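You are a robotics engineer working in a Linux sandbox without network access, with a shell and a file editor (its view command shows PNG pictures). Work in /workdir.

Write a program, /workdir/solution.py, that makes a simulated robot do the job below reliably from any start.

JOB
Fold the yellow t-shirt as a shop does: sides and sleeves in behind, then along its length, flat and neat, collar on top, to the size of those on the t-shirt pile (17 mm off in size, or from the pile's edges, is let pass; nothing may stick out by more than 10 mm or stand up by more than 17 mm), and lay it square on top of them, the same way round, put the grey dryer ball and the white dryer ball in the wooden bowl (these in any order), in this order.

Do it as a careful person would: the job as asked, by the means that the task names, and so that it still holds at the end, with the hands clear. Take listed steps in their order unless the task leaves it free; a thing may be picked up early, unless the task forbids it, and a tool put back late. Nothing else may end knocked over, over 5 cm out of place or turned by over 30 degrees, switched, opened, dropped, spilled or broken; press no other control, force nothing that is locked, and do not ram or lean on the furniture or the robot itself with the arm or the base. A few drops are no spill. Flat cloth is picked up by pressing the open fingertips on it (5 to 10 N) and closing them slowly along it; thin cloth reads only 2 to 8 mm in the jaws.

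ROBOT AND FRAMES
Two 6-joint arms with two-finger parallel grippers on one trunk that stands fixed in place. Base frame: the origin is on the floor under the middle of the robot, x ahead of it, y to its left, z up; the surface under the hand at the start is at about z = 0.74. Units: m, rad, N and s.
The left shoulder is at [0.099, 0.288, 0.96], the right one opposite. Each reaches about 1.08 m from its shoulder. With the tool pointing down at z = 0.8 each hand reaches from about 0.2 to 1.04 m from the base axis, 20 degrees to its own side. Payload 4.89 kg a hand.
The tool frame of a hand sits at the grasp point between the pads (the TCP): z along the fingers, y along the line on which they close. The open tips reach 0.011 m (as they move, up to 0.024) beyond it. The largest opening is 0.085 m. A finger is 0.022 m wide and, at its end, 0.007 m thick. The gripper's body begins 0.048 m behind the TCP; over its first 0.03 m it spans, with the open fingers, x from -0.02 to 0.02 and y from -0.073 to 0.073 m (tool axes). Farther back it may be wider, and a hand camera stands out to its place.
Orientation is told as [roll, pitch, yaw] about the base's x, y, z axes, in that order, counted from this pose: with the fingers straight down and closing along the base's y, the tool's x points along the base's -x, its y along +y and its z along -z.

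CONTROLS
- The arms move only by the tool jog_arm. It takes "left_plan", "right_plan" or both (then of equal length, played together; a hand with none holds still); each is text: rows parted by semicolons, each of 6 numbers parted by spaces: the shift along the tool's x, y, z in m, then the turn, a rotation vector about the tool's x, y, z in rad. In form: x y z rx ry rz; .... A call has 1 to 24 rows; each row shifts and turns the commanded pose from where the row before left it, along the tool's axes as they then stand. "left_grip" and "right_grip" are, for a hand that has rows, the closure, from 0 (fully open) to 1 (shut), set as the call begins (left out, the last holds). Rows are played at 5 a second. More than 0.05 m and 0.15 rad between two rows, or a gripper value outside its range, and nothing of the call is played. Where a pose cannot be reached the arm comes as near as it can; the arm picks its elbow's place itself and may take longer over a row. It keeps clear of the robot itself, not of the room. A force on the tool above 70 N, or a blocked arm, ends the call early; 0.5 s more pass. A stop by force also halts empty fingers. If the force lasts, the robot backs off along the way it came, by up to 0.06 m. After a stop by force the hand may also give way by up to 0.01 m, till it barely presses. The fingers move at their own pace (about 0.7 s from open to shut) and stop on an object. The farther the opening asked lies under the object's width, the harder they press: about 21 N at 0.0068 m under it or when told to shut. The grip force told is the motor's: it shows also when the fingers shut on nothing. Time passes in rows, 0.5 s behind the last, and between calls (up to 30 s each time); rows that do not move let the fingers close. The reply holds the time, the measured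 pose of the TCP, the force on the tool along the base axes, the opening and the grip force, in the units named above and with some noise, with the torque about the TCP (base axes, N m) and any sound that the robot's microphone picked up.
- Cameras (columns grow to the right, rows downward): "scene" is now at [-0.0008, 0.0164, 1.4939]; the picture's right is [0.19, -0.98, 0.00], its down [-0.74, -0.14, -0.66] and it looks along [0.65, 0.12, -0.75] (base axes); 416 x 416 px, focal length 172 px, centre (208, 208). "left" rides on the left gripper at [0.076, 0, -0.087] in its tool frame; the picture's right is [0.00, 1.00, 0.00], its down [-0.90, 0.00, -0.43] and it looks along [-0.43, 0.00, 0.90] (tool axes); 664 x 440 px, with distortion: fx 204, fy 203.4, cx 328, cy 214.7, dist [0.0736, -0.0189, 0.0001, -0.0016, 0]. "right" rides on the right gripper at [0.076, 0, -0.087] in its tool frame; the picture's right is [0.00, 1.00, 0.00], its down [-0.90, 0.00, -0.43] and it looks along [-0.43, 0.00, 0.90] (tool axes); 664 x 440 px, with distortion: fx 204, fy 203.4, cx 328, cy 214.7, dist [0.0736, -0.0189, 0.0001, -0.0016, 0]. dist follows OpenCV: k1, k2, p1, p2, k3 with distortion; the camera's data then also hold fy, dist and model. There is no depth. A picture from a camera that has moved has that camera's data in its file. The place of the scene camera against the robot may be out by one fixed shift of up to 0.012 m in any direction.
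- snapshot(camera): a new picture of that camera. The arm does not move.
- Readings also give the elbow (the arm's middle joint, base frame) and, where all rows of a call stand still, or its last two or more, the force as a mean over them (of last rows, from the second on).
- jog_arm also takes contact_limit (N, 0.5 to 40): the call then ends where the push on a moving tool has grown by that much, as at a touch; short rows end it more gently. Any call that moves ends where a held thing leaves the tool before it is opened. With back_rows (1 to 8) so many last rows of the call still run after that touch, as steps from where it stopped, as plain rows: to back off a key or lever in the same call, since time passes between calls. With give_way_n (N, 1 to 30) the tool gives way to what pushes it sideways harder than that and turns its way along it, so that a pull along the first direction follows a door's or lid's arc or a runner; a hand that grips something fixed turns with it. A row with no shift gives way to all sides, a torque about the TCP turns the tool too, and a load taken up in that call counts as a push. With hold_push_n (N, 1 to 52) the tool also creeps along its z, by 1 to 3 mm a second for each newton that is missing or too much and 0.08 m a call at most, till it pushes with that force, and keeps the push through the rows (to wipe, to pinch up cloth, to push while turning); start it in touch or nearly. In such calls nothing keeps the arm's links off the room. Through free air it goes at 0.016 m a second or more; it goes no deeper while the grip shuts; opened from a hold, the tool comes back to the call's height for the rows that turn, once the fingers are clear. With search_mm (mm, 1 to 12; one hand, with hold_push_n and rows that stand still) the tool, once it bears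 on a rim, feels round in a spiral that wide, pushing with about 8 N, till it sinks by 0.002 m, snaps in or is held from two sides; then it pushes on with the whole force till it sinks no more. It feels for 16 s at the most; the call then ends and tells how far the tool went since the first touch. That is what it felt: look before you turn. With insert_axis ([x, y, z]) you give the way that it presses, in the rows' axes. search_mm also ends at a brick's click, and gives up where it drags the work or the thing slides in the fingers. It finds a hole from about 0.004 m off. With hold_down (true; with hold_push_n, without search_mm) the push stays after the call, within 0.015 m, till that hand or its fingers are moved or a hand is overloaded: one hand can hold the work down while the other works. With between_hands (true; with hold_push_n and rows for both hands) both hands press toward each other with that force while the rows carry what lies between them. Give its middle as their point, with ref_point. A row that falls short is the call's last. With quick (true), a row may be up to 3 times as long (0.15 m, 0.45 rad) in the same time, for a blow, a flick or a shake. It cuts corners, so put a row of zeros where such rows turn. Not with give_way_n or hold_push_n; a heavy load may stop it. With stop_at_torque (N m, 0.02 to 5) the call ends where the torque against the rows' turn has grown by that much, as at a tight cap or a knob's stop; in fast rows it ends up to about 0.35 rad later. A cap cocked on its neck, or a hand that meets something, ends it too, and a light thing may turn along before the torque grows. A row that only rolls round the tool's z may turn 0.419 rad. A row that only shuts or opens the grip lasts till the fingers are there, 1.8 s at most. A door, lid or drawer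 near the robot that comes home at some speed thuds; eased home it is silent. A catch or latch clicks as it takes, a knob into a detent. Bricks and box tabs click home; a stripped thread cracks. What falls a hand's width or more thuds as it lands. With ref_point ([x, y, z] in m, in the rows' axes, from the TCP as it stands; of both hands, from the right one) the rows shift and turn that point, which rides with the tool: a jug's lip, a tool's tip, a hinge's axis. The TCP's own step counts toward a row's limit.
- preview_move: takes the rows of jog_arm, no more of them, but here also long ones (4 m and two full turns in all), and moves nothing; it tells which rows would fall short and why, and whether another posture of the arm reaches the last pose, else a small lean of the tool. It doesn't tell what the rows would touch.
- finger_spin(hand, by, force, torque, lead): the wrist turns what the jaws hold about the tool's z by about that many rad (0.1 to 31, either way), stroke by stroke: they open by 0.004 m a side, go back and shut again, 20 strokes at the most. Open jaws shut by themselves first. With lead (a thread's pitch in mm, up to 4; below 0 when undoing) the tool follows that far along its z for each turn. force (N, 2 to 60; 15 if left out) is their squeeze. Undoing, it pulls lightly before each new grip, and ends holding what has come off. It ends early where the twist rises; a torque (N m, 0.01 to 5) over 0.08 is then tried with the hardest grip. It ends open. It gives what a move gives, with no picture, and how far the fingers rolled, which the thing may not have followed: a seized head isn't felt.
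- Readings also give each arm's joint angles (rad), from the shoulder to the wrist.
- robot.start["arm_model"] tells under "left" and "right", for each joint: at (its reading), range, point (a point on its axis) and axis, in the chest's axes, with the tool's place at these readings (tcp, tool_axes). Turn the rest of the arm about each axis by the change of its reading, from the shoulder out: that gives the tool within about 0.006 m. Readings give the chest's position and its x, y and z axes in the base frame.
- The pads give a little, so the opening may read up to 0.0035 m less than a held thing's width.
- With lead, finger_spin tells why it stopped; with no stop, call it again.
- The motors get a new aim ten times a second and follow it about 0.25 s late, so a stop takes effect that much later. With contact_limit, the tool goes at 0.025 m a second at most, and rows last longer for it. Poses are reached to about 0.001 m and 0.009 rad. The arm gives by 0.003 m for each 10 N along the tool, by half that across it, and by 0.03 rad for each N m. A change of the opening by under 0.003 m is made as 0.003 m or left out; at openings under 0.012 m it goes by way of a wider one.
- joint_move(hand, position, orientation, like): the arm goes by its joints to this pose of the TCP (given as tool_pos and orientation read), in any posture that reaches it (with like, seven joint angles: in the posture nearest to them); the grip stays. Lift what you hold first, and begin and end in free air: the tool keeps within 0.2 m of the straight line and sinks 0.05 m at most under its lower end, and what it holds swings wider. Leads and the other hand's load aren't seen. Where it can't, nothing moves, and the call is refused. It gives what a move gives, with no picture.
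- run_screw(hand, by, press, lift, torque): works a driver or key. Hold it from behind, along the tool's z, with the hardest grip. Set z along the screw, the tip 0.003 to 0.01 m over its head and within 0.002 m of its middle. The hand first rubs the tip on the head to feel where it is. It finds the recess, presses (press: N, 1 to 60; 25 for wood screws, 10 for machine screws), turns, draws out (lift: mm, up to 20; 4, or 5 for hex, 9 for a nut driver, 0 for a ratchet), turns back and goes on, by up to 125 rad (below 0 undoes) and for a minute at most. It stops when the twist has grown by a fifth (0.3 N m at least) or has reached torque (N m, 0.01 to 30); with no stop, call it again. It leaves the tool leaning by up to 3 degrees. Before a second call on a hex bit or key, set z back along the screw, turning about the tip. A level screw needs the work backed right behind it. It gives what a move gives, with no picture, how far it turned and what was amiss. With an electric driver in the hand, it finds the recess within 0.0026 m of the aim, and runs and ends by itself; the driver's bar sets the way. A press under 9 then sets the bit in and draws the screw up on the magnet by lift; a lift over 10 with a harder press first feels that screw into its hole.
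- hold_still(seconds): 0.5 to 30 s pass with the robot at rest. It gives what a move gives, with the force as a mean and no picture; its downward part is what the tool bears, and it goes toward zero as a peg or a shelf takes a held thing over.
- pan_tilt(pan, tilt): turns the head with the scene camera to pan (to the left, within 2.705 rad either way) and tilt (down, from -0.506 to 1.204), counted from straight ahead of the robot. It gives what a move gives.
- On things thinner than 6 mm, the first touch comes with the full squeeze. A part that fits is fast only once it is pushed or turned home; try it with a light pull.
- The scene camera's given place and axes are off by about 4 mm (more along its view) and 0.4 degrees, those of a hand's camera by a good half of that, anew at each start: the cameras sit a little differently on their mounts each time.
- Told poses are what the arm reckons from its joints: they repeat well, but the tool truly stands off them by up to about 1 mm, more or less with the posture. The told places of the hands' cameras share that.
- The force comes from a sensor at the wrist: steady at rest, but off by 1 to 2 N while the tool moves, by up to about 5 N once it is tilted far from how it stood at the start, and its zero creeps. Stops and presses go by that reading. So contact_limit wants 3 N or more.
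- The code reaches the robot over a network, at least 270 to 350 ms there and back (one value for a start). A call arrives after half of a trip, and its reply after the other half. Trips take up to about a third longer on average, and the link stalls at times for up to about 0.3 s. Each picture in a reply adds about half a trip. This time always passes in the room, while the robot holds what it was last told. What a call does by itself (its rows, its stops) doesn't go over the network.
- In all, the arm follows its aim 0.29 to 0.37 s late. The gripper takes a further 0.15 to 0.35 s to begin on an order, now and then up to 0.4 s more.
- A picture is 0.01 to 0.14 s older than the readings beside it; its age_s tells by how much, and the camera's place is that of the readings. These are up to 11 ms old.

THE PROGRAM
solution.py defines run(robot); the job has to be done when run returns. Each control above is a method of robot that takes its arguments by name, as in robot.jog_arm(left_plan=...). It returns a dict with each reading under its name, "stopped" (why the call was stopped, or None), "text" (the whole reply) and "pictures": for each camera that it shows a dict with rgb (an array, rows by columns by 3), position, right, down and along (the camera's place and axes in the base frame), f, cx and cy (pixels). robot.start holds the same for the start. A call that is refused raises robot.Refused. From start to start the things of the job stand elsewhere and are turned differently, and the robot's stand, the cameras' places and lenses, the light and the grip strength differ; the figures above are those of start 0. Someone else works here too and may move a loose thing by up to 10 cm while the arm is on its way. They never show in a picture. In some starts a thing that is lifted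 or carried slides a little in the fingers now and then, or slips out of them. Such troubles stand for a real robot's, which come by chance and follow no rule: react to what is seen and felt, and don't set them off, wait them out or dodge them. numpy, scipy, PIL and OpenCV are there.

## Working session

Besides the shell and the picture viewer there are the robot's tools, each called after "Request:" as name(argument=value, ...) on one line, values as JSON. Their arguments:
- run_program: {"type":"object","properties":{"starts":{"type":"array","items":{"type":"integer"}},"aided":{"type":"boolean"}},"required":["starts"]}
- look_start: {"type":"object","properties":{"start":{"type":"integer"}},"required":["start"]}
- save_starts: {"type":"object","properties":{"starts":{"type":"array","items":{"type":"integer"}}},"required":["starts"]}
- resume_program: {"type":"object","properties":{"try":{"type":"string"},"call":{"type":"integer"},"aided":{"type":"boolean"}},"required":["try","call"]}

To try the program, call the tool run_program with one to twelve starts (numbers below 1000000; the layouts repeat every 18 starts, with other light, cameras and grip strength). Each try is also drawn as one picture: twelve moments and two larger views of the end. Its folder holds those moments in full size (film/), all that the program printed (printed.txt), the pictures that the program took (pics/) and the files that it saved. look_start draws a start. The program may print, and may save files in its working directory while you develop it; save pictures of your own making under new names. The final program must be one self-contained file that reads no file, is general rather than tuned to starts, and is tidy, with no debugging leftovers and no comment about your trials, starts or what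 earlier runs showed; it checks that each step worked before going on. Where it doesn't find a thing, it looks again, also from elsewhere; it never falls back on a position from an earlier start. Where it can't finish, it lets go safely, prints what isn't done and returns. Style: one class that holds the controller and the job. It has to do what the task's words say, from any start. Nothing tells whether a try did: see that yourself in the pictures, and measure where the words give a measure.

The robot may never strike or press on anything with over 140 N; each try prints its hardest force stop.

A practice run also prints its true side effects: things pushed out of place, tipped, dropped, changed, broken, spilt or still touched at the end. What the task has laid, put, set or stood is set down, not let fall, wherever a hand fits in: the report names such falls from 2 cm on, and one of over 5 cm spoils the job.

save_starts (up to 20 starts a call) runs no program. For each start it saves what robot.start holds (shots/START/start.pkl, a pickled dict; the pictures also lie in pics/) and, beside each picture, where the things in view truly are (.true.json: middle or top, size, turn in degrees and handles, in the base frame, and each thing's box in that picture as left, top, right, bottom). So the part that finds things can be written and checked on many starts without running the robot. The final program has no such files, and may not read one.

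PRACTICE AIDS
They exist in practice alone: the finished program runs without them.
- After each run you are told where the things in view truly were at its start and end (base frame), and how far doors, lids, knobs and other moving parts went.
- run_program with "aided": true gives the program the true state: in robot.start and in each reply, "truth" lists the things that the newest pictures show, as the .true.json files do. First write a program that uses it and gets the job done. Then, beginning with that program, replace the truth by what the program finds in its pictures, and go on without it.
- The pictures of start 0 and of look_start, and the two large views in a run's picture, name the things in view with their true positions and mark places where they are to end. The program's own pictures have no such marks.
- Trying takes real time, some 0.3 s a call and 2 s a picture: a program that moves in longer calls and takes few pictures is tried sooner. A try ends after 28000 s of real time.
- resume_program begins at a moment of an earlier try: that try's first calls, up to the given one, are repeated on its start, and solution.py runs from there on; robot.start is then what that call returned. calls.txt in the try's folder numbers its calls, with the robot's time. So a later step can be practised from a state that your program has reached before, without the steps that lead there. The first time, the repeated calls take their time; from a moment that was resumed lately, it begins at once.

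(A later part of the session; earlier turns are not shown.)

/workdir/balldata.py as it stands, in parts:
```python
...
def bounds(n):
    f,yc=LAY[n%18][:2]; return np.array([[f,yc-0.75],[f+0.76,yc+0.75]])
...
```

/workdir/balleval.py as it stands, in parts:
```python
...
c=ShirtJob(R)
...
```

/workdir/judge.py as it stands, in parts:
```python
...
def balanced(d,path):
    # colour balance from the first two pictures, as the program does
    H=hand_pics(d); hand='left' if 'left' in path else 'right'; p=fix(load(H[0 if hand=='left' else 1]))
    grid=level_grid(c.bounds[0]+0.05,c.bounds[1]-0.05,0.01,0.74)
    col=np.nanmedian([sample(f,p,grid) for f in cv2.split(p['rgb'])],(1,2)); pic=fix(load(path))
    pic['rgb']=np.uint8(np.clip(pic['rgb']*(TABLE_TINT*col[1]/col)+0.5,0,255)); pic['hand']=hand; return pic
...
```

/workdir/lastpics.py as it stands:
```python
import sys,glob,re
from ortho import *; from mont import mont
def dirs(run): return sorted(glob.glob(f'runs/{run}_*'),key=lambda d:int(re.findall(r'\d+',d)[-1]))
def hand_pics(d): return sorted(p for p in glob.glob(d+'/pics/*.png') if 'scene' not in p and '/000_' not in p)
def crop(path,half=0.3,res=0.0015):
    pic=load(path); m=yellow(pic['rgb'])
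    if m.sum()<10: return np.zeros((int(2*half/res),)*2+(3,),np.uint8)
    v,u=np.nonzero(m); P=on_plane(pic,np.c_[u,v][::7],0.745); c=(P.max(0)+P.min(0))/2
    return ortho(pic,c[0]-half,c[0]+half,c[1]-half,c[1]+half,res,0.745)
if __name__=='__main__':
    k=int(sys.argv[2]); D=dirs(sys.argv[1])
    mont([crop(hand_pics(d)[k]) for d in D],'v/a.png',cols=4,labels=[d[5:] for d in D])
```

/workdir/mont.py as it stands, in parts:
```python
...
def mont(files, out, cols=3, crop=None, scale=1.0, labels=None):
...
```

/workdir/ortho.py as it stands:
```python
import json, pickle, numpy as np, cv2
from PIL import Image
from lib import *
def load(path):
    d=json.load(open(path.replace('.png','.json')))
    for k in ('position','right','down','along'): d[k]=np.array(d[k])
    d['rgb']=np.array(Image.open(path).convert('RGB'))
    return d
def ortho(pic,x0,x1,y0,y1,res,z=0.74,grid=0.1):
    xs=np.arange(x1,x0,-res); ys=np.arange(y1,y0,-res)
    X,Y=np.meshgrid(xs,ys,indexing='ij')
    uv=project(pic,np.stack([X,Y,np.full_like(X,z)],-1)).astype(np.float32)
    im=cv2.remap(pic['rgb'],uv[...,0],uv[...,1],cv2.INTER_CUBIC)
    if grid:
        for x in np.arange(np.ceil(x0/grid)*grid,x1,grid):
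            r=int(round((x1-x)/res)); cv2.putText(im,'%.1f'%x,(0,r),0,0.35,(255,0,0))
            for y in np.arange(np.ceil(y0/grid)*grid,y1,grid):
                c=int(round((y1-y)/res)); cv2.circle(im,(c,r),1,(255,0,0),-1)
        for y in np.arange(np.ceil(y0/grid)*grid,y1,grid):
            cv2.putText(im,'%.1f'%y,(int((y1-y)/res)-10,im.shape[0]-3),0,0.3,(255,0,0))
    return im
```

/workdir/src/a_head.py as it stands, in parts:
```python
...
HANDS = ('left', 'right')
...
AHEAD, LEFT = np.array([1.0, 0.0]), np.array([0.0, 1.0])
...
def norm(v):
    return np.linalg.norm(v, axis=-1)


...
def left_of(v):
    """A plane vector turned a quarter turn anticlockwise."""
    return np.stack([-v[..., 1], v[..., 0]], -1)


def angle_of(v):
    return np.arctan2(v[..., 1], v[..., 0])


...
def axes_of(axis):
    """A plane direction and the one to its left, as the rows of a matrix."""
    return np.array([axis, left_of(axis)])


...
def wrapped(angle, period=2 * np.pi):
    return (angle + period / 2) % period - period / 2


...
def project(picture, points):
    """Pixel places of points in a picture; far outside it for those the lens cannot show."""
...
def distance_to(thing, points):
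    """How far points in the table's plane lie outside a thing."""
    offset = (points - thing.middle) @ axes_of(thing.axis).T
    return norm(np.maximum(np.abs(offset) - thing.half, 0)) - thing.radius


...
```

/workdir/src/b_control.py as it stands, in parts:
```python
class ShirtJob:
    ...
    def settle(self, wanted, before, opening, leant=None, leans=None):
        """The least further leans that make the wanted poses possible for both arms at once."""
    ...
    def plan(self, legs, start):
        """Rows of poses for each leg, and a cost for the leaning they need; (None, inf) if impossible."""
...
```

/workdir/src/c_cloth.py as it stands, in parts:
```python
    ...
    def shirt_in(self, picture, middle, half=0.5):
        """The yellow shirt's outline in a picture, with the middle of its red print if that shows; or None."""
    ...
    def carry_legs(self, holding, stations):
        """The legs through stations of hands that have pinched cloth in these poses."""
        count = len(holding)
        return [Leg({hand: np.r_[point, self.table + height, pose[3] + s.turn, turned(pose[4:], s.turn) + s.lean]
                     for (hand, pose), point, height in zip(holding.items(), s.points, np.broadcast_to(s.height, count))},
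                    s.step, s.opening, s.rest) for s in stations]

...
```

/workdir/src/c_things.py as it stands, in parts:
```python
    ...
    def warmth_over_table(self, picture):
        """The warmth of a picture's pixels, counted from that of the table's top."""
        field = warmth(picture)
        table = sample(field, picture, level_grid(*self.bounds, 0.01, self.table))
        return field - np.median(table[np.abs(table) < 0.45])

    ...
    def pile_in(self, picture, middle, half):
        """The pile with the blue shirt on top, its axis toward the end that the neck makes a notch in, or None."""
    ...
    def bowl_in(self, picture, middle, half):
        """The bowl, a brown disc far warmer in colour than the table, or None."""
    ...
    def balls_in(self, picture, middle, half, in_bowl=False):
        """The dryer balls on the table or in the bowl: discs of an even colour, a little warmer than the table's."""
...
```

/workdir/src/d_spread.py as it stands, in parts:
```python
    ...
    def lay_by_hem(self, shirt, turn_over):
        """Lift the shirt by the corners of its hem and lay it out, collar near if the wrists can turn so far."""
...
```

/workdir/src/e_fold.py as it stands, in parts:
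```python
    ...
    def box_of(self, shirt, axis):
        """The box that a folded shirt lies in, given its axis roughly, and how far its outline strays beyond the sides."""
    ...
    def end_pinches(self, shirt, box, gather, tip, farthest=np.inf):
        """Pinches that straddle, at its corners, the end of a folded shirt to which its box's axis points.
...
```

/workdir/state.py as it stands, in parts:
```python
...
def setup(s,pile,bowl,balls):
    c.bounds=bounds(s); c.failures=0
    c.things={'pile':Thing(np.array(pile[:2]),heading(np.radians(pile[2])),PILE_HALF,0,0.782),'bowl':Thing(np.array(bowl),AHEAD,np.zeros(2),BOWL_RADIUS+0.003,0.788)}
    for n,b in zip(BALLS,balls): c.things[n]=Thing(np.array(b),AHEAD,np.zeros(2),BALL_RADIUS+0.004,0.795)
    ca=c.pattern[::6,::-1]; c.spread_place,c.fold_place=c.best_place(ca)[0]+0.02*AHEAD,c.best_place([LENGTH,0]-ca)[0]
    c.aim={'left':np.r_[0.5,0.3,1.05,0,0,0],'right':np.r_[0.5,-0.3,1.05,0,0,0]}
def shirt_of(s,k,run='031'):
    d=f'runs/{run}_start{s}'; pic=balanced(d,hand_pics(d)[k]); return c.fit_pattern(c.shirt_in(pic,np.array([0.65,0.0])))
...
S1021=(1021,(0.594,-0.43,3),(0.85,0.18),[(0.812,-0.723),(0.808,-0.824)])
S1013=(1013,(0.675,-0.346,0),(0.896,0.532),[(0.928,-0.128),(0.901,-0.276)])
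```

```bash
cd /workdir; export OMP_NUM_THREADS=1 OPENBLAS_NUM_THREADS=1; cat > dbg8.py <<'E'
from state import *
np.set_printoptions(suppress=True,precision=2,linewidth=190)
def why(pinches,stations,opening):
    out=[]
    for hands,flips in itertools.product(itertools.permutations(HANDS,2),itertools.product((0,np.pi),repeat=2)):
        wanted,leans={},{}
        for hand,pinch,flip in zip(hands,pinches,flips):
            outward=angle_of(pinch.point-c.arms[hand].base[:2]); yaw=outward+wrapped(angle_of(pinch.across)-np.pi/2+flip-outward)
            wanted[hand]=np.r_[pinch.point,c.table,yaw,pinch.lean]; leans[hand]=np.arange(-7,8)[:,None]*0.1*left_of(pinch.across)
        down,cost=c.settle(wanted,c.aim,opening,leans=leans)
        if down is None: out.append('p'); continue
        legs=c.carry_legs({h:down[h] for h in hands},stations)
        k=next((k for k in range(1,len(legs)+1) if c.plan(legs[:k],down)[0] is None),None)
        out.append('ok' if k is None else str(k-1))
    return ' '.join(out)
def show(sh,t):
    bh=c.best_handling
    c.best_handling=lambda options,g:[print('  %.1f'%d,np.array(st[5].points).ravel(),'turn %.1f'%st[5].turn,why(p,st,g)) for d,p,st in options] and None
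    c.lay_by_hem(sh,t); c.best_handling=bh
if __name__=='__main__':
    setup(*S1021); print('1021 #33'); show(shirt_of(1021,33),True)
    setup(*S1013); print('1013 #19'); show(shirt_of(1013,19),True); print('1013 #14'); show(shirt_of(1013,14),True); print('1013 #16'); show(shirt_of(1013,16),False)
E
time python3 dbg8.py; sed -n '/^LEANS/,+3p' src/a_head.py; python3 - <<'E'
exec(open('balleval.py').read().split("if __name__")[0])
print([ (n,bounds(n)[0,0].round(3)) for n in range(18)])
E
```

```text
1021 #33
  26.4 [ 0.55 -0.34  0.85 -0.34] turn 1.6 4 4 5 5 p p p p
  28.2 [ 0.55 -0.34  0.85 -0.34] turn 1.6 4 4 4 5 p p p p
  30.0 [ 0.55 -0.34  0.85 -0.34] turn 1.6 4 4 4 5 p p p p
  31.8 [ 0.55 -0.34  0.85 -0.34] turn 1.6 4 4 4 5 p p p p
  26.4 [0.85 0.04 0.55 0.04] turn -1.6 3 3 3 3 p p p p
  28.2 [0.85 0.04 0.55 0.04] turn -1.6 3 3 3 3 p p p p
  30.0 [0.85 0.04 0.55 0.04] turn -1.6 3 3 3 3 p p p p
  31.8 [0.85 0.04 0.55 0.04] turn -1.6 3 3 3 3 p p p p
1013 #19
  -3.6 [ 0.91 -0.12  0.91  0.18] turn 0.1 p p p p 5 5 5 5
  -1.8 [ 0.91 -0.12  0.91  0.18] turn 0.1 p p p p 5 5 5 5
  0.0 [ 0.91 -0.12  0.91  0.18] turn 0.1 p p p p 5 5 5 5
  1.8 [ 0.91 -0.12  0.91  0.18] turn 0.1 p p p p 5 5 5 5
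  26.4 [ 0.58 -0.18  0.88 -0.18] turn -1.4 p p p p 3 3 4 ok
  28.2 [ 0.58 -0.18  0.88 -0.18] turn -1.4 p p p p 3 3 3 ok
  30.0 [ 0.58 -0.18  0.88 -0.18] turn -1.4 p p p p 3 3 3 ok
  31.8 [ 0.58 -0.18  0.88 -0.18] turn -1.4 p p p p 3 3 4 ok
  26.4 [0.88 0.2  0.58 0.2 ] turn 1.7 p p p p ok 3 3 3
  28.2 [0.88 0.2  0.58 0.2 ] turn 1.7 p p p p ok 3 3 3
  30.0 [0.88 0.2  0.58 0.2 ] turn 1.7 p p p p ok 3 3 3
  31.8 [0.88 0.2  0.58 0.2 ] turn 1.7 p p p p ok 3 ok 3
1013 #14
  26.4 [ 0.58 -0.18  0.88 -0.18] turn 1.6 p p p p p p p p
  28.2 [ 0.58 -0.18  0.88 -0.18] turn 1.6 p p p p p p p p
  30.0 [ 0.58 -0.18  0.88 -0.18] turn 1.6 p p p p p p p p
  31.8 [ 0.58 -0.18  0.88 -0.18] turn 1.6 p p p p p p p p
  26.4 [0.88 0.2  0.58 0.2 ] turn -1.6 p p p p p p p p
  28.2 [0.88 0.2  0.58 0.2 ] turn -1.6 p p p p p p p p
  30.0 [0.88 0.2  0.58 0.2 ] turn -1.6 p p p p p p p p
  31.8 [0.88 0.2  0.58 0.2 ] turn -1.6 p p p p p p p p
1013 #16
  -3.6 [ 0.91  0.18  0.91 -0.12] turn -1.6 p p p p p 4 p 4
  -1.8 [ 0.91  0.18  0.91 -0.12] turn -1.6 p p p p p 4 p 3
  0.0 [ 0.91  0.18  0.91 -0.12] turn -1.6 p p p p p 4 p 4
  1.8 [ 0.91  0.18  0.91 -0.12] turn -1.6 p p p p p 4 p 4
  26.4 [0.58 0.2  0.88 0.2 ] turn 0.0 p p p p p 3 p 3
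  28.2 [0.58 0.2  0.88 0.2 ] turn 0.0 p p p p p 3 p ok
  30.0 [0.58 0.2  0.88 0.2 ] turn 0.0 p p p p p ok p ok
  31.8 [0.58 0.2  0.88 0.2 ] turn 0.0 p p p p p ok p ok
LEANS = np.vstack([np.zeros((1, 2))] + [size * heading(np.arange(12) * np.pi / 6)
                                        for size in (0.12, 0.25, 0.4, 0.55, 0.7, 0.85, 1.0, 1.2, 1.4)])
# A straight move: goals by hand, length of a row, the fingers' opening, still rows at its end,
# and whether the goals must be met as given or may be leant to bring them within reach.
[(0, np.float64(0.3)), (1, np.float64(0.19)), (2, np.float64(0.44)), (3, np.float64(0.19)), (4, np.float64(0.4)), (5, np.float64(0.48)), (6, np.float64(0.19)), (7, np.float64(0.24)), (8, np.float64(0.3)), (9, np.float64(0.45)), (10, np.float64(0.4)), (11, np.float64(0.4)), (12, np.float64(0.29)), (13, np.float64(0.45)), (14, np.float64(0.44)), (15, np.float64(0.29)), (16, np.float64(0.35)), (17, np.float64(0.54))]
real	0m19.906s
user	0m19.629s
sys	0m0.103s
```

```bash
cd /workdir; export OMP_NUM_THREADS=1 OPENBLAS_NUM_THREADS=1; cat > skew.py <<'E'
from state import *
np.set_printoptions(suppress=True,precision=1,linewidth=190)
def one(d):
    s=int(re.findall(r'\d+',d)[-1]); H=hand_pics(d); c.bounds=bounds(s); out=[]; pile=None; packet=None; fresh=False
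    for k,p in enumerate(H[2:],2):
        pic=balanced(d,p); c.things={}
        f=c.pile_in(pic,np.array([0.55,-0.45]),0.55)
        sh=c.shirt_in(pic,np.array([0.55,-0.2]),0.6) if not f or 1 else None
        if f and norm(pic['position'][:2]-f.middle)<0.3: pile=f; fresh=True; continue
        if not sh or not sh.whole or not 0.03<sh.area<0.052 or sh.print is None: continue
        try:
            if pile is not None and distance_to(pile,sh.middle)<=0 and fresh and packet:
                c.things={'pile':pile}; sh=c.shirt_in(pic,pile.middle); box=c.box_of(sh,pile.axis)[0]; off=axes_of(pile.axis)@(box.middle-pile.middle)
                out.append((int(d[5:8]),s,k,np.degrees(wrapped(angle_of(box.axis)-angle_of(pile.axis))),*(off*1000),*((2*box.half)*1000),*packet,np.degrees(angle_of(pile.axis)),pile.middle[0]*100)); fresh=False; packet=None
            elif pile is None or distance_to(pile,sh.middle)>0:
                box=c.box_of(sh,AHEAD)[0]; pn=c.end_pinches(sh,box,0.055,0.08); al=[(q.point-box.middle)@box.axis for q in pn]
                packet=(*(2*box.half*1000),(al[0]-al[1])*1000,1000*(sh.print-box.middle)@left_of(box.axis),np.degrees(angle_of(box.axis)))
        except Halted: pass
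    return out
from multiprocessing import Pool
R=np.array([r for o in Pool(2).map(one,dirs('025')+dirs('026')+dirs('031'),1) for r in o]); np.save('v/skew.npy',R)
print('run start k turn off_along off_left len wid | plen pwid endL-endR printleft pang | pileang pilex'); print(R); print(np.median(R,0)); print(R.std(0))
E
time python3 skew.py
```

```text
run start k turn off_along off_left len wid | plen pwid endL-endR printleft pang | pileang pilex
[[  25.     1.    17.    -6.2    0.2   10.4  223.   170.4  231.   168.   -16.1   -3.7    4.1    7.1   36.2]
 [  25.     3.    27.    -2.2    9.5   -1.6  226.8  178.5  205.1  176.    -2.9  -11.3   -0.2    2.9   37.9]
 [  25.     4.    19.     1.7   -5.    -0.4  223.8  182.5  221.2  184.8   -4.4    4.4   -0.7   -3.5   57.4]
 [  25.     5.    21.    -2.4    6.     5.2  219.5  163.1  210.   166.7   -4.3    3.6   -2.3    0.    67.5]
 [  25.     9.    17.     1.2   -0.8    2.9  213.6  167.9  228.7  170.6  -18.     6.3    3.2   -8.    61.8]
 [  25.    10.    21.    -1.     9.6   -2.3  226.5  178.1  210.3  179.7   -4.2   12.9    1.    -1.    56.3]
 [  25.    17.    21.     8.6  -15.1   -7.6  212.   179.9  240.4  186.3   26.9    9.3    5.1   -2.1   72.1]
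 [  25.    35.    21.    -2.    -4.     4.2  218.8  158.6  216.9  162.1   -4.8    3.9    2.3   -2.6   72. ]
 [  26.   109.    17.    -2.     4.4    3.7  222.9  167.4  222.   172.7  -10.2   -5.7    1.6    7.4   36.7]
 [  26.   110.    15.    -0.3    2.3   -1.5  218.3  170.   226.7  174.1  -10.2   -7.6   -2.6    6.5   60.6]
 [  26.   113.    22.    -2.4   -3.7    2.8  211.6  176.7  220.8  180.3   -3.6   -4.3   -0.1   -0.4   67.7]
 [  26.   114.    23.    -0.9   -0.2    5.1  222.2  184.   220.4  186.5  -12.4   -2.    -3.     4.9   35.3]
 [  26.   115.    18.     0.2   -3.8    4.8  210.4  169.2  223.4  179.1   -5.1  -10.6   -3.2    4.6   40.9]
 [  26.   115.    36.    -1.7    5.8    3.5  209.1  168.6  222.   178.4   -2.4   -2.3   -4.2    4.6   42.1]
 [  26.   119.    37.    -0.5   11.2    0.3  216.5  189.4  220.8  196.3   -3.8   -4.6   -5.3    0.7   57.2]
 [  26.   120.    33.    -0.2   18.2   -1.   231.7  174.8  230.3  182.8   -5.3   -1.    -9.     1.3   45.8]
 [  26.   121.    18.    -1.6   -3.8   -1.5  211.3  173.5  227.8  175.5  -11.5   -0.5    2.6    5.3   59.4]
 [  26.   125.    21.     0.    -3.8    3.8  221.9  176.4  229.   175.    -7.3    9.3    1.4   -2.1   72.1]
 [  26.   133.    25.     2.6   -3.4   -1.7  212.1  185.5  242.2  191.3   18.3   13.9    1.8    4.5   40.1]
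 [  26.   139.    35.    -3.6   -7.9    8.   228.9  171.9  218.6  174.9    4.1   -4.6   -1.1    5.2   59.3]
 [  26.   143.    14.    -2.7    0.3    4.   215.9  167.2  226.   173.   -12.2   -3.2    0.2   -2.2   72.2]
 [  31.  1012.    18.     5.1   -1.     2.4  216.9  192.1  239.9  201.4   -6.7   -3.9  -10.6   -4.1   57.2]
 [  31.  1012.    40.     4.6   -5.9    1.4  222.4  183.3  224.1  186.1  -14.1   -7.2   -3.3   -3.7   57.2]
 [  31.  1013.    25.     0.4    5.1   -1.2  217.   170.8  218.   173.9   -2.     2.3   -0.2    0.1   67.4]
 [  31.  1014.    26.     1.2   -1.4    0.4  225.   182.5  230.8  187.1   -0.3    3.9   -1.8    5.2   35.8]
 [  31.  1015.    19.    -3.8   -0.2    9.8  232.5  167.4  223.2  168.8  -14.5    2.4   -1.7    4.6   40.5]
 [  31.  1016.    15.    -0.5    1.     0.2  217.2  170.2  228.2  174.4   -1.5   -3.8   -0.3   11.    46.5]
 [  31.  1017.    16.     3.     3.2   -6.9  214.7  180.5  231.3  182.1  -13.8   -0.1   -0.4   -8.    61.4]
 [  31.  1017.    48.    -0.3    1.9    0.   216.4  174.9  238.9  178.    -5.9   -1.    -2.6   -8.    61.4]
 [  31.  1018.    19.    -1.     6.4    3.7  217.   184.8  232.1  193.1   -9.3   -8.3  -10.4   -1.2   55.9]
 [  31.  1019.    21.    -1.8    1.1    3.2  227.7  180.1  219.5  181.1   -9.6   -4.2   -3.3    1.2   57.4]
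 [  31.  1020.    20.     3.7    3.1   -2.7  217.4  179.5  228.4  178.7   -3.8    7.9    2.     1.3   45.5]
 [  31.  1021.    18.     4.6   48.4  -21.7  191.3  176.9  222.   176.7   -6.1   -4.2    0.6    3.7   59.3]
 [  31.  1022.    14.    -0.9    0.7    2.   214.3  168.4  218.1  172.6    1.4   -3.1   -0.7   -2.5   62.1]
 [  31.  1023.    24.     1.7   -5.1   -3.8  227.9  174.6  232.8  176.   -15.1    3.1    0.2    1.9   45.6]]
[ 26.  125.   21.   -0.5   0.3   1.4 217.4 174.9 224.1 178.   -5.3  -2.   -0.4   1.2  57.2]
[  2.7 461.5   7.9   2.9  10.    5.5   7.7   7.5   8.3   8.3   8.7   6.2   3.6   4.5  11.7]
real	1m31.825s
user	2m23.173s
sys	0m30.813s
```

```bash
cd /workdir; export OMP_NUM_THREADS=1 OPENBLAS_NUM_THREADS=1; grep -v "jog_arm$\|snapshot$" runs/031_start1015/calls.txt runs/031_start1014/calls.txt runs/031_start1021/calls.txt | head; sed -n '62,84p' runs/031_start1015/calls.txt | tr '\n' ';'; echo; sed -n '92,112p' runs/031_start1015/calls.txt | tr '\n' ';'; echo; sed -n '284,305p' runs/031_start1015/calls.txt | tr '\n' ';'; echo;  sed -n '130,196p' runs/031_start1014/calls.txt | tr '\n' ';'; python3 - <<'E'
from lastpics import *
H=hand_pics('runs/031_start1014'); G=hand_pics('runs/031_start1021')
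P=H[-12:]+G[-4:]
mont([cv2.resize(load(p)['rgb'],None,fx=0.6,fy=0.6) for p in P],'v/a.png',cols=4,labels=[p[14:18]+' '+p.split('/')[-1] for p in P])
E
```

```text
62 144.7 s jog_arm;63 146.2 s jog_arm;64 147.8 s jog_arm;65 149.8 s jog_arm;66 152.9 s jog_arm;67 153.2 s snapshot;68 157.1 s jog_arm;69 159.6 s jog_arm;70 166.2 s jog_arm;71 169.6 s jog_arm;72 172.7 s jog_arm;73 175.2 s jog_arm;74 175.5 s snapshot;75 178.7 s jog_arm;76 180.5 s jog_arm;77 184.0 s jog_arm;78 189.0 s jog_arm;79 192.6 s jog_arm;80 194.9 s jog_arm;81 195.2 s snapshot;82 197.7 s jog_arm;83 198.0 s snapshot;84 200.1 s jog_arm;
92 213.2 s snapshot;93 217.3 s jog_arm;94 219.1 s jog_arm;95 223.1 s jog_arm;96 227.9 s jog_arm;97 232.4 s jog_arm;98 235.4 s jog_arm;99 237.7 s jog_arm;100 238.1 s snapshot;101 241.3 s jog_arm;102 242.7 s jog_arm;103 245.4 s jog_arm;104 246.8 s jog_arm;105 248.2 s jog_arm;106 249.8 s jog_arm;107 251.2 s jog_arm;108 253.9 s jog_arm;109 255.2 s jog_arm;110 256.6 s jog_arm;111 259.2 s jog_arm;112 259.5 s snapshot;
284 613.2 s jog_arm;285 614.8 s jog_arm;286 616.6 s jog_arm;287 616.9 s snapshot;288 618.8 s jog_arm;289 619.1 s snapshot;290 621.3 s jog_arm;291 623.1 s jog_arm;292 626.8 s jog_arm;293 628.1 s jog_arm;294 630.1 s jog_arm;295 631.7 s jog_arm;296 632.0 s snapshot;297 633.7 s jog_arm;298 634.0 s snapshot;299 636.2 s jog_arm;300 636.5 s snapshot;301 638.9 s jog_arm;302 639.2 s snapshot;303 641.5 s jog_arm;304 641.8 s snapshot;305 644.1 s jog_arm;
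130 295.4 s jog_arm;131 295.7 s snapshot;132 299.2 s jog_arm;133 300.9 s jog_arm;134 303.2 s jog_arm;135 304.6 s jog_arm;136 306.2 s jog_arm;137 308.5 s jog_arm;138 308.8 s snapshot;139 310.4 s jog_arm;140 310.8 s snapshot;141 314.2 s jog_arm;142 314.5 s snapshot;143 316.9 s jog_arm;144 317.2 s snapshot;145 319.5 s jog_arm;146 319.8 s snapshot;147 322.1 s jog_arm;148 322.5 s snapshot;149 324.0 s jog_arm;150 326.8 s jog_arm;151 329.4 s jog_arm;152 331.2 s jog_arm;153 333.8 s jog_arm;154 334.2 s snapshot;155 336.4 s jog_arm;156 337.7 s jog_arm;157 341.2 s jog_arm;158 343.4 s jog_arm;159 345.2 s jog_arm;160 348.9 s jog_arm;161 349.2 s snapshot;162 350.8 s jog_arm;163 353.6 s jog_arm;164 356.1 s jog_arm;165 357.9 s jog_arm;166 360.6 s jog_arm;167 361.0 s snapshot;168 364.5 s jog_arm;169 365.9 s jog_arm;170 367.4 s jog_arm;171 369.2 s jog_arm;172 370.9 s jog_arm;173 372.2 s jog_arm;174 375.7 s jog_arm;175 377.9 s jog_arm;176 379.6 s jog_arm;177 382.1 s jog_arm;178 382.4 s snapshot;179 384.8 s jog_arm;180 385.2 s snapshot;181 387.5 s jog_arm;182 387.8 s snapshot;183 389.4 s jog_arm;184 392.2 s jog_arm;185 394.7 s jog_arm;186 396.5 s jog_arm;187 398.8 s jog_arm;188 399.1 s snapshot;189 401.1 s jog_arm;190 402.5 s jog_arm;191 406.0 s jog_arm;192 408.2 s jog_arm;193 410.0 s jog_arm;194 412.0 s jog_arm;195 412.4 s snapshot;196 414.6 s jog_arm;
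```

View /workdir/v/a.png

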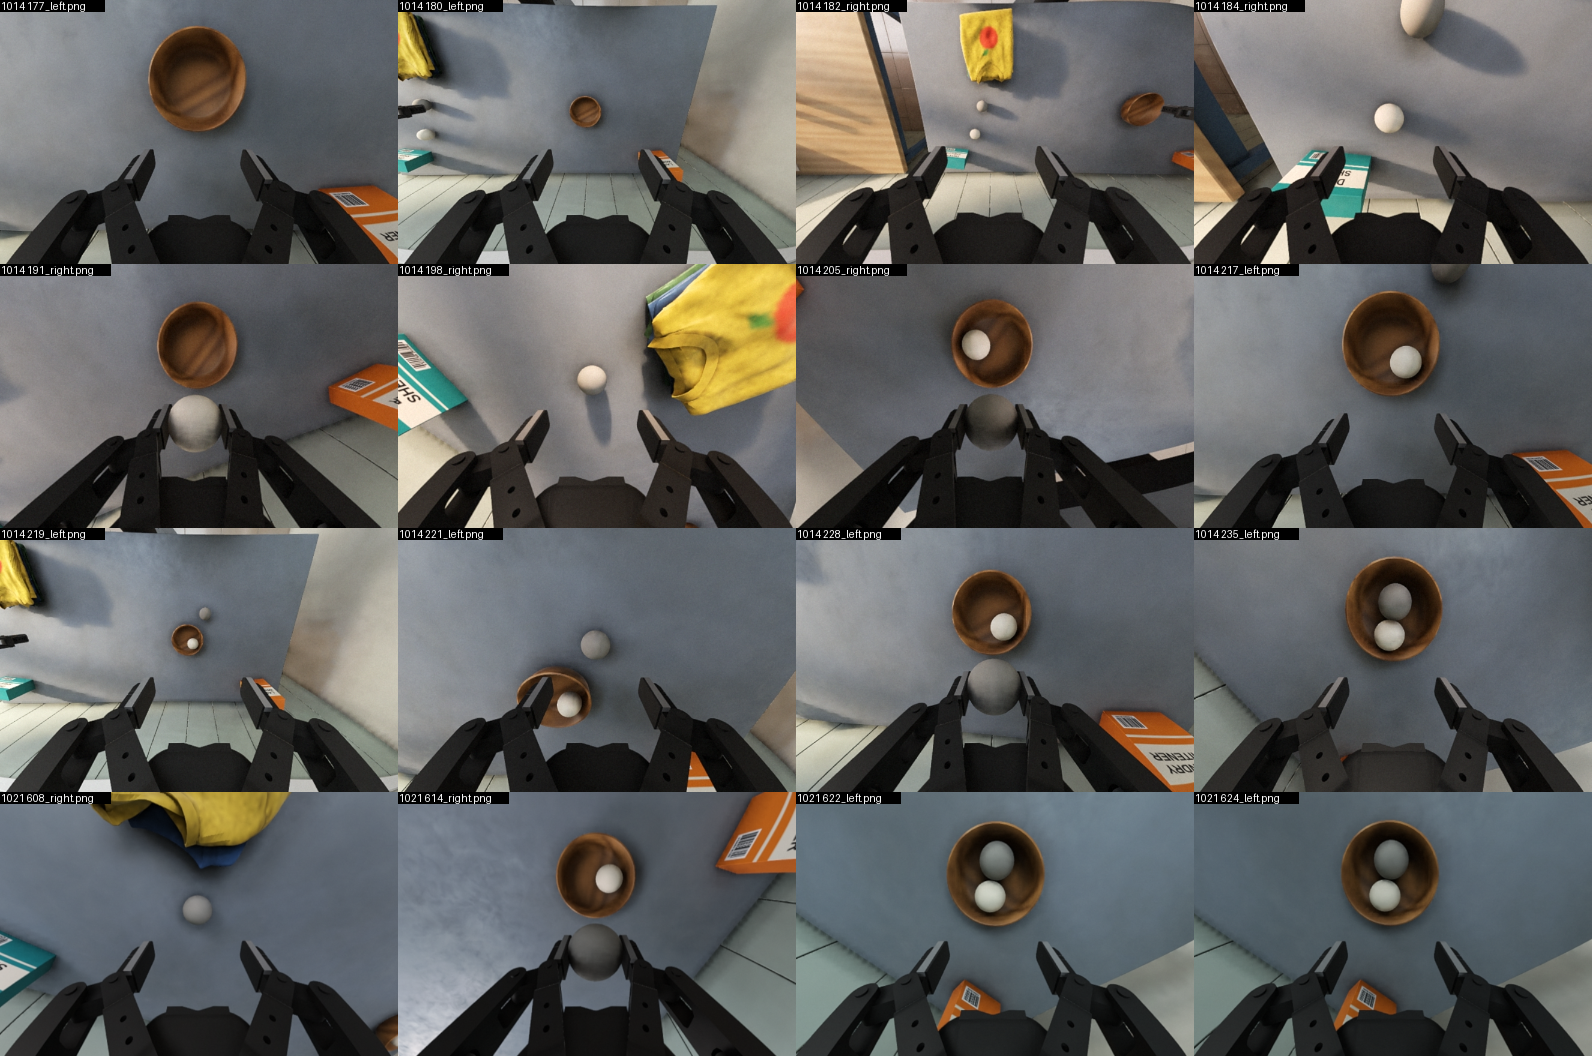

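```bash
cd /workdir; export OMP_NUM_THREADS=1 OPENBLAS_NUM_THREADS=1; python3 - <<'E'
L=[l.split() for l in open('runs/031_start1015/calls.txt')]
print(' '.join('%s%s:%.1f'%(b[0],'P' if b[3]=='snapshot' else '',float(b[1])-float(a[1])) for a,b in zip(L,L[1:]) if 44<int(b[0])<125 or 176<int(b[0])<297))
E
grep -n -i "force on the tool" -B6 -A6 runs/026_start133/log.txt | cut -c1-220 | head -40; cat > dbg9.py <<'E'
from state import *
d='runs/031_start1021'; H=hand_pics(d); c.bounds=bounds(1021)
for p in H[-2:]:
    pic=balanced(d,p); b=c.bowl_in(pic,np.array([0.845,0.02]),0.2); print(b.middle,[x.middle.round(3) for x in c.balls_in(pic,b.middle,0.05,True)])
    W=c.warmth_over_table(pic)
    for q in ([0.823,0.002,0.771],[0.868,0.032,0.771]):
        u,v=project(pic,np.array(q)).astype(int); print(W[v-15:v+16:5,u-15:u+16:5].round(2))
E
python3 dbg9.py
```

```text
45:3.3 46:1.8 47:2.4 48:4.0 49:4.0 50:2.7 51:3.2 52P:0.3 53:4.3 54:1.8 55:6.6 56:3.3 57:3.4 58:2.5 59P:0.3 60:3.1 61:1.8 62:2.3 63:1.5 64:1.6 65:2.0 66:3.1 67P:0.3 68:3.9 69:2.5 70:6.6 71:3.4 72:3.1 73:2.5 74P:0.3 75:3.2 76:1.8 77:3.5 78:5.0 79:3.6 80:2.3 81P:0.3 82:2.5 83P:0.3 84:2.1 85P:0.3 86:2.2 87:1.9 88:3.6 89:1.4 90:1.7 91:1.7 92P:0.3 93:4.1 94:1.8 95:4.0 96:4.8 97:4.5 98:3.0 99:2.3 100P:0.4 101:3.2 102:1.4 103:2.7 104:1.4 105:1.4 106:1.6 107:1.4 108:2.7 109:1.3 110:1.4 111:2.6 112P:0.3 113:4.1 114:1.8 115:2.7 116:1.3 117:1.6 118:2.2 119P:0.3 120:2.3 121:1.8 122:2.4 123:1.4 124:1.6 177:1.7 178P:0.3 179:3.2 180:1.8 181:1.8 182:5.8 183:2.4 184:2.2 185P:0.4 186:3.8 187:1.8 188:1.8 189:4.2 190:4.2 191:2.3 192:2.5 193P:0.3 194:3.1 195:1.8 196:1.6 197:2.4 198:4.4 199:4.4 200:2.7 201:2.4 202P:0.4 203:3.2 204:1.8 205:1.6 206:2.4 207:2.2 208:3.5 209:3.4 210P:0.4 211:3.0 212:1.8 213:1.6 214:1.8 215:2.5 216:1.5 217:1.6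 218:1.6 219:3.4 220:2.4 221:3.2 222:2.2 223P:0.3 224:3.2 225:1.7 226:1.6 227:2.5 228:5.0 229:3.4 230:2.2 231P:0.3 232:2.5 233P:0.3 234:3.2 235:1.8 236:2.7 237:5.3 238:4.8 239:3.0 240:3.2 241P:0.3 242:4.1 243:1.4 244:2.7 245:1.4 246:1.3 247:1.6 248:1.4 249:2.6 250:1.4 251:1.4 252:1.8 253P:0.3 254:2.5 255:1.8 256:2.6 257:1.4 258:1.5 259:2.4 260P:0.3 261:2.4 262:1.8 263:2.5 264:1.3 265:1.6 266:2.3 267P:0.4 268:2.5 269P:0.3 270:3.4 271:1.4 272:2.6 273:1.3 274:1.4 275:1.7 276P:0.3 277:1.7 278P:0.4 279:2.5 280P:0.3 281:1.6 282:1.7 283:8.4 284:1.2 285:1.6 286:1.8 287P:0.3 288:1.9 289P:0.3 290:2.2 291:1.8 292:3.7 293:1.3 294:2.0 295:1.6 296P:0.3
280-       folded blue t-shirt [0.405, -0.433, 0.771] -87.0
281-       wooden bowl [0.573, 0.218, 0.763]
282-PAIRED
283-HEIGHT 0.042
284-[2495] t 261.9 n3 o0.000  |l [0.45, 0.15, 0.99, 0.0, 0.0, 0.0] F0.8 w0.0 |r [0.32, -0.517, 0.872, -1.476, 0.0, 0.0] F-0.3 w0.0
285-[2499] t 263.4 n2 o0.000  |r [0.32, -0.517, 0.822, -1.476, 0.0, 0.0] F0.9 w0.0
286:[2532] t 266.2 n4 o0.000 stopped in row 4 (right hand): the force on the tool changed by as much as was asked; the  |r [0.32, -0.518, 0.79, -1.478, 0.002, 0.0] F5.5 w0.0
287-[2545] t 267.6 n2 o0.000  |r [0.32, -0.518, 0.829, -1.478, 0.002, 0.0] F-0.2 w0.0
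288-[2547] t 268.9 n2 o0.000  |r [0.32, -0.518, 0.879, -1.478, 0.002, 0.0] F-0.2 w0.0
289-[2550] t 270.6 n3 o0.000  |l [0.45, 0.15, 0.99, 0.0, 0.0, 0.0] F0.0 w0.0 |r [0.306, -0.374, 0.872, -1.476, 0.12, 0.0] F0.4 w0.0
290-[2552] t 272.0 n2 o0.000  |r [0.306, -0.374, 0.822, -1.476, 0.12, 0.0] F0.1 w0.0
291:[2578] t 274.7 n4 o0.000 stopped in row 4 (right hand): the force on the tool changed by as much as was asked; the  |r [0.306, -0.374, 0.789, -1.475, 0.12, 0.005] F4.7 w0.0
292-[2594] t 276.1 n2 o0.000  |r [0.306, -0.374, 0.828, -1.475, 0.12, 0.005] F-0.4 w0.0
293-[2596] t 277.5 n2 o0.000  |r [0.306, -0.374, 0.878, -1.475, 0.12, 0.005] F-0.1 w0.0
294-[2598] t 279.2 n3 o0.085  |l [0.45, 0.15, 0.99, 0.0, 0.0, 0.0] F0.9 w0.0853 |r [0.426, -0.514, 0.938, -1.571, 0.125, -0.217] F0.3 w0.0853
295-  PIC#24 right
296-       shirt top 0.82 own [[0.478, -0.419, 0.802], [0.468, -0.462, 0.79], [0.409, -0.51, 0.791], [0.381, -0.351, 0.784]] neck [0.49, -0.408, 0.787] corners [[0.487, -0.525, 0.79], [0.487, -0.337, 0.785], [0.286, -0.3
297-       grey dryer ball [0.721, -0.731, 0.765]
--
358-       folded blue t-shirt [0.407, -0.433, 0.771] -86.0
359-       wooden bowl [0.575, 0.049, 0.763]
360-box [0.2117 0.185 ] widths [0.179  0.1909] stray 0.0034
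361-[2684] t 318.7 n6 o0.085  |l [0.45, 0.189, 0.99, 0.0, 0.0, 0.0] F0.6 w0.0853 |r [0.383, -0.311, 0.84, -1.447, -0.031, 0.248] F1.1 w0.0853
362-[2686] t 320.5 n4 o0.085  |r [0.383, -0.311, 0.741, -1.447, -0.031, 0.248] F0.2 w0.0853
363-[2753] t 324.1 n13 o0.085  |r [0.389, -0.505, 0.741, -1.39, -0.045, 0.246] F3.4 w0.0855
364:[2778] t 325.6 n12 o0.085 stopped in row 4 (right hand): the force on the tool passed its limit at 70 N (the reading |r [0.389, -0.523, 0.74, -1.382, -0.045, 0.235] F3.1 w0.0853
365-[2782] t 327.0 n2 o0.085  |r [0.382, -0.494, 0.742, -1.382, -0.045, 0.235] F-0.3 w0.0853
366-[2785] t 328.8 n4 o0.085  |r [0.38, -0.485, 0.869, -1.382, -0.045, 0.235] F-0.3 w0.0853
367-[2788] t 331.5 n3 o0.085  |l [0.45, 0.15, 0.99, 0.0, 0.0, 0.0] F0.6 w0.0853 |r [0.411, -0.677, 0.994, -1.571, -0.0, -0.12] F0.6 w0.0853
368-  PIC#30 right
369-       shirt top 0.82 own [[0.505, -0.592, 0.8], [0.5, -0.636, 0.789], [0.445, -0.691, 0.791], [0.4, -0.535, 0.784]] neck [0.513, -0.579, 0.785] corners [[0.524, -0.697, 0.79], [0.504, -0.508, 0.785], [0.308, -0.559,
370-       grey dryer ball [0.721, -0.731, 0.765]
--
464-       grey dryer ball [0.721, -0.731, 0.765]
465-       white dryer ball [0.633, 0.021, 0.918]
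466-       wooden bowl [0.575, 0.049, 0.763]
467-bowl [0.574196 0.047568] inside [] offset 0.024000000000000014
468-[3069] t 397.5 n5 o0.040  |l [0.592, 0.25, 0.99, 0.0, 0.0, 0.0] F0.9 w0.0405 |r [0.592, 0.064, 0.866, 0.738, 0.0, 0.0] F-0.4 w0.0496
469-[3073] t 399.0 n2 o0.040  |r [0.592, 0.064, 0.811, 0.738, 0.0, 0.0] F0.0 w0.0496
470:[3081] t 402.5 n6 o0.040 stopped in row 6 (right hand): the force on the tool changed by as much as was asked; the  |r [0.593, 0.064, 0.755, 0.735, -0.0, -0.0] F1.5 w0.0496
[0.84582857 0.02093   ] [array([0.818, 0.001]), array([0.872, 0.035])]
[[0.22 0.2  0.2  0.2  0.21 0.2  0.2 ]
 [0.21 0.2  0.2  0.2  0.2  0.2  0.2 ]
 [0.21 0.2  0.2  0.2  0.2  0.2  0.2 ]
 [0.2  0.2  0.2  0.2  0.2  0.19 0.2 ]
 [0.21 0.2  0.2  0.21 0.2  0.2  0.2 ]
 [0.22 0.2  0.2  0.21 0.22 0.21 0.21]
 [0.24 0.23 0.22 0.22 0.24 0.24 0.24]]
[[0.28 0.27 0.27 0.27 0.27 0.26 0.26]
 [0.28 0.27 0.27 0.26 0.26 0.26 0.27]
 [0.27 0.26 0.26 0.26 0.26 0.26 0.26]
 [0.28 0.27 0.27 0.26 0.26 0.27 0.27]
 [0.28 0.27 0.27 0.26 0.26 0.27 0.27]
 [0.28 0.27 0.27 0.26 0.26 0.27 0.28]
 [0.31 0.27 0.27 0.27 0.27 0.28 0.31]]
[0.84582857 0.02093   ] [array([0.818, 0.001]), array([0.872, 0.034])]
[[0.22 0.21 0.21 0.2  0.21 0.2  0.2 ]
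 [0.22 0.2  0.2  0.2  0.2  0.19 0.2 ]
 [0.22 0.2  0.2  0.2  0.2  0.2  0.2 ]
 [0.2  0.21 0.2  0.2  0.21 0.19 0.19]
 [0.21 0.21 0.2  0.2  0.2  0.19 0.2 ]
 [0.22 0.21 0.2  0.22 0.22 0.22 0.22]
 [0.25 0.22 0.22 0.23 0.24 0.23 0.25]]
[[0.28 0.27 0.27 0.27 0.27 0.26 0.26]
 [0.28 0.27 0.27 0.26 0.27 0.27 0.27]
 [0.28 0.26 0.27 0.26 0.26 0.27 0.27]
 [0.28 0.27 0.27 0.26 0.26 0.27 0.26]
 [0.28 0.27 0.27 0.27 0.26 0.26 0.27]
 [0.29 0.28 0.27 0.27 0.27 0.28 0.28]
 [0.32 0.29 0.29 0.28 0.28 0.3  0.32]]
```

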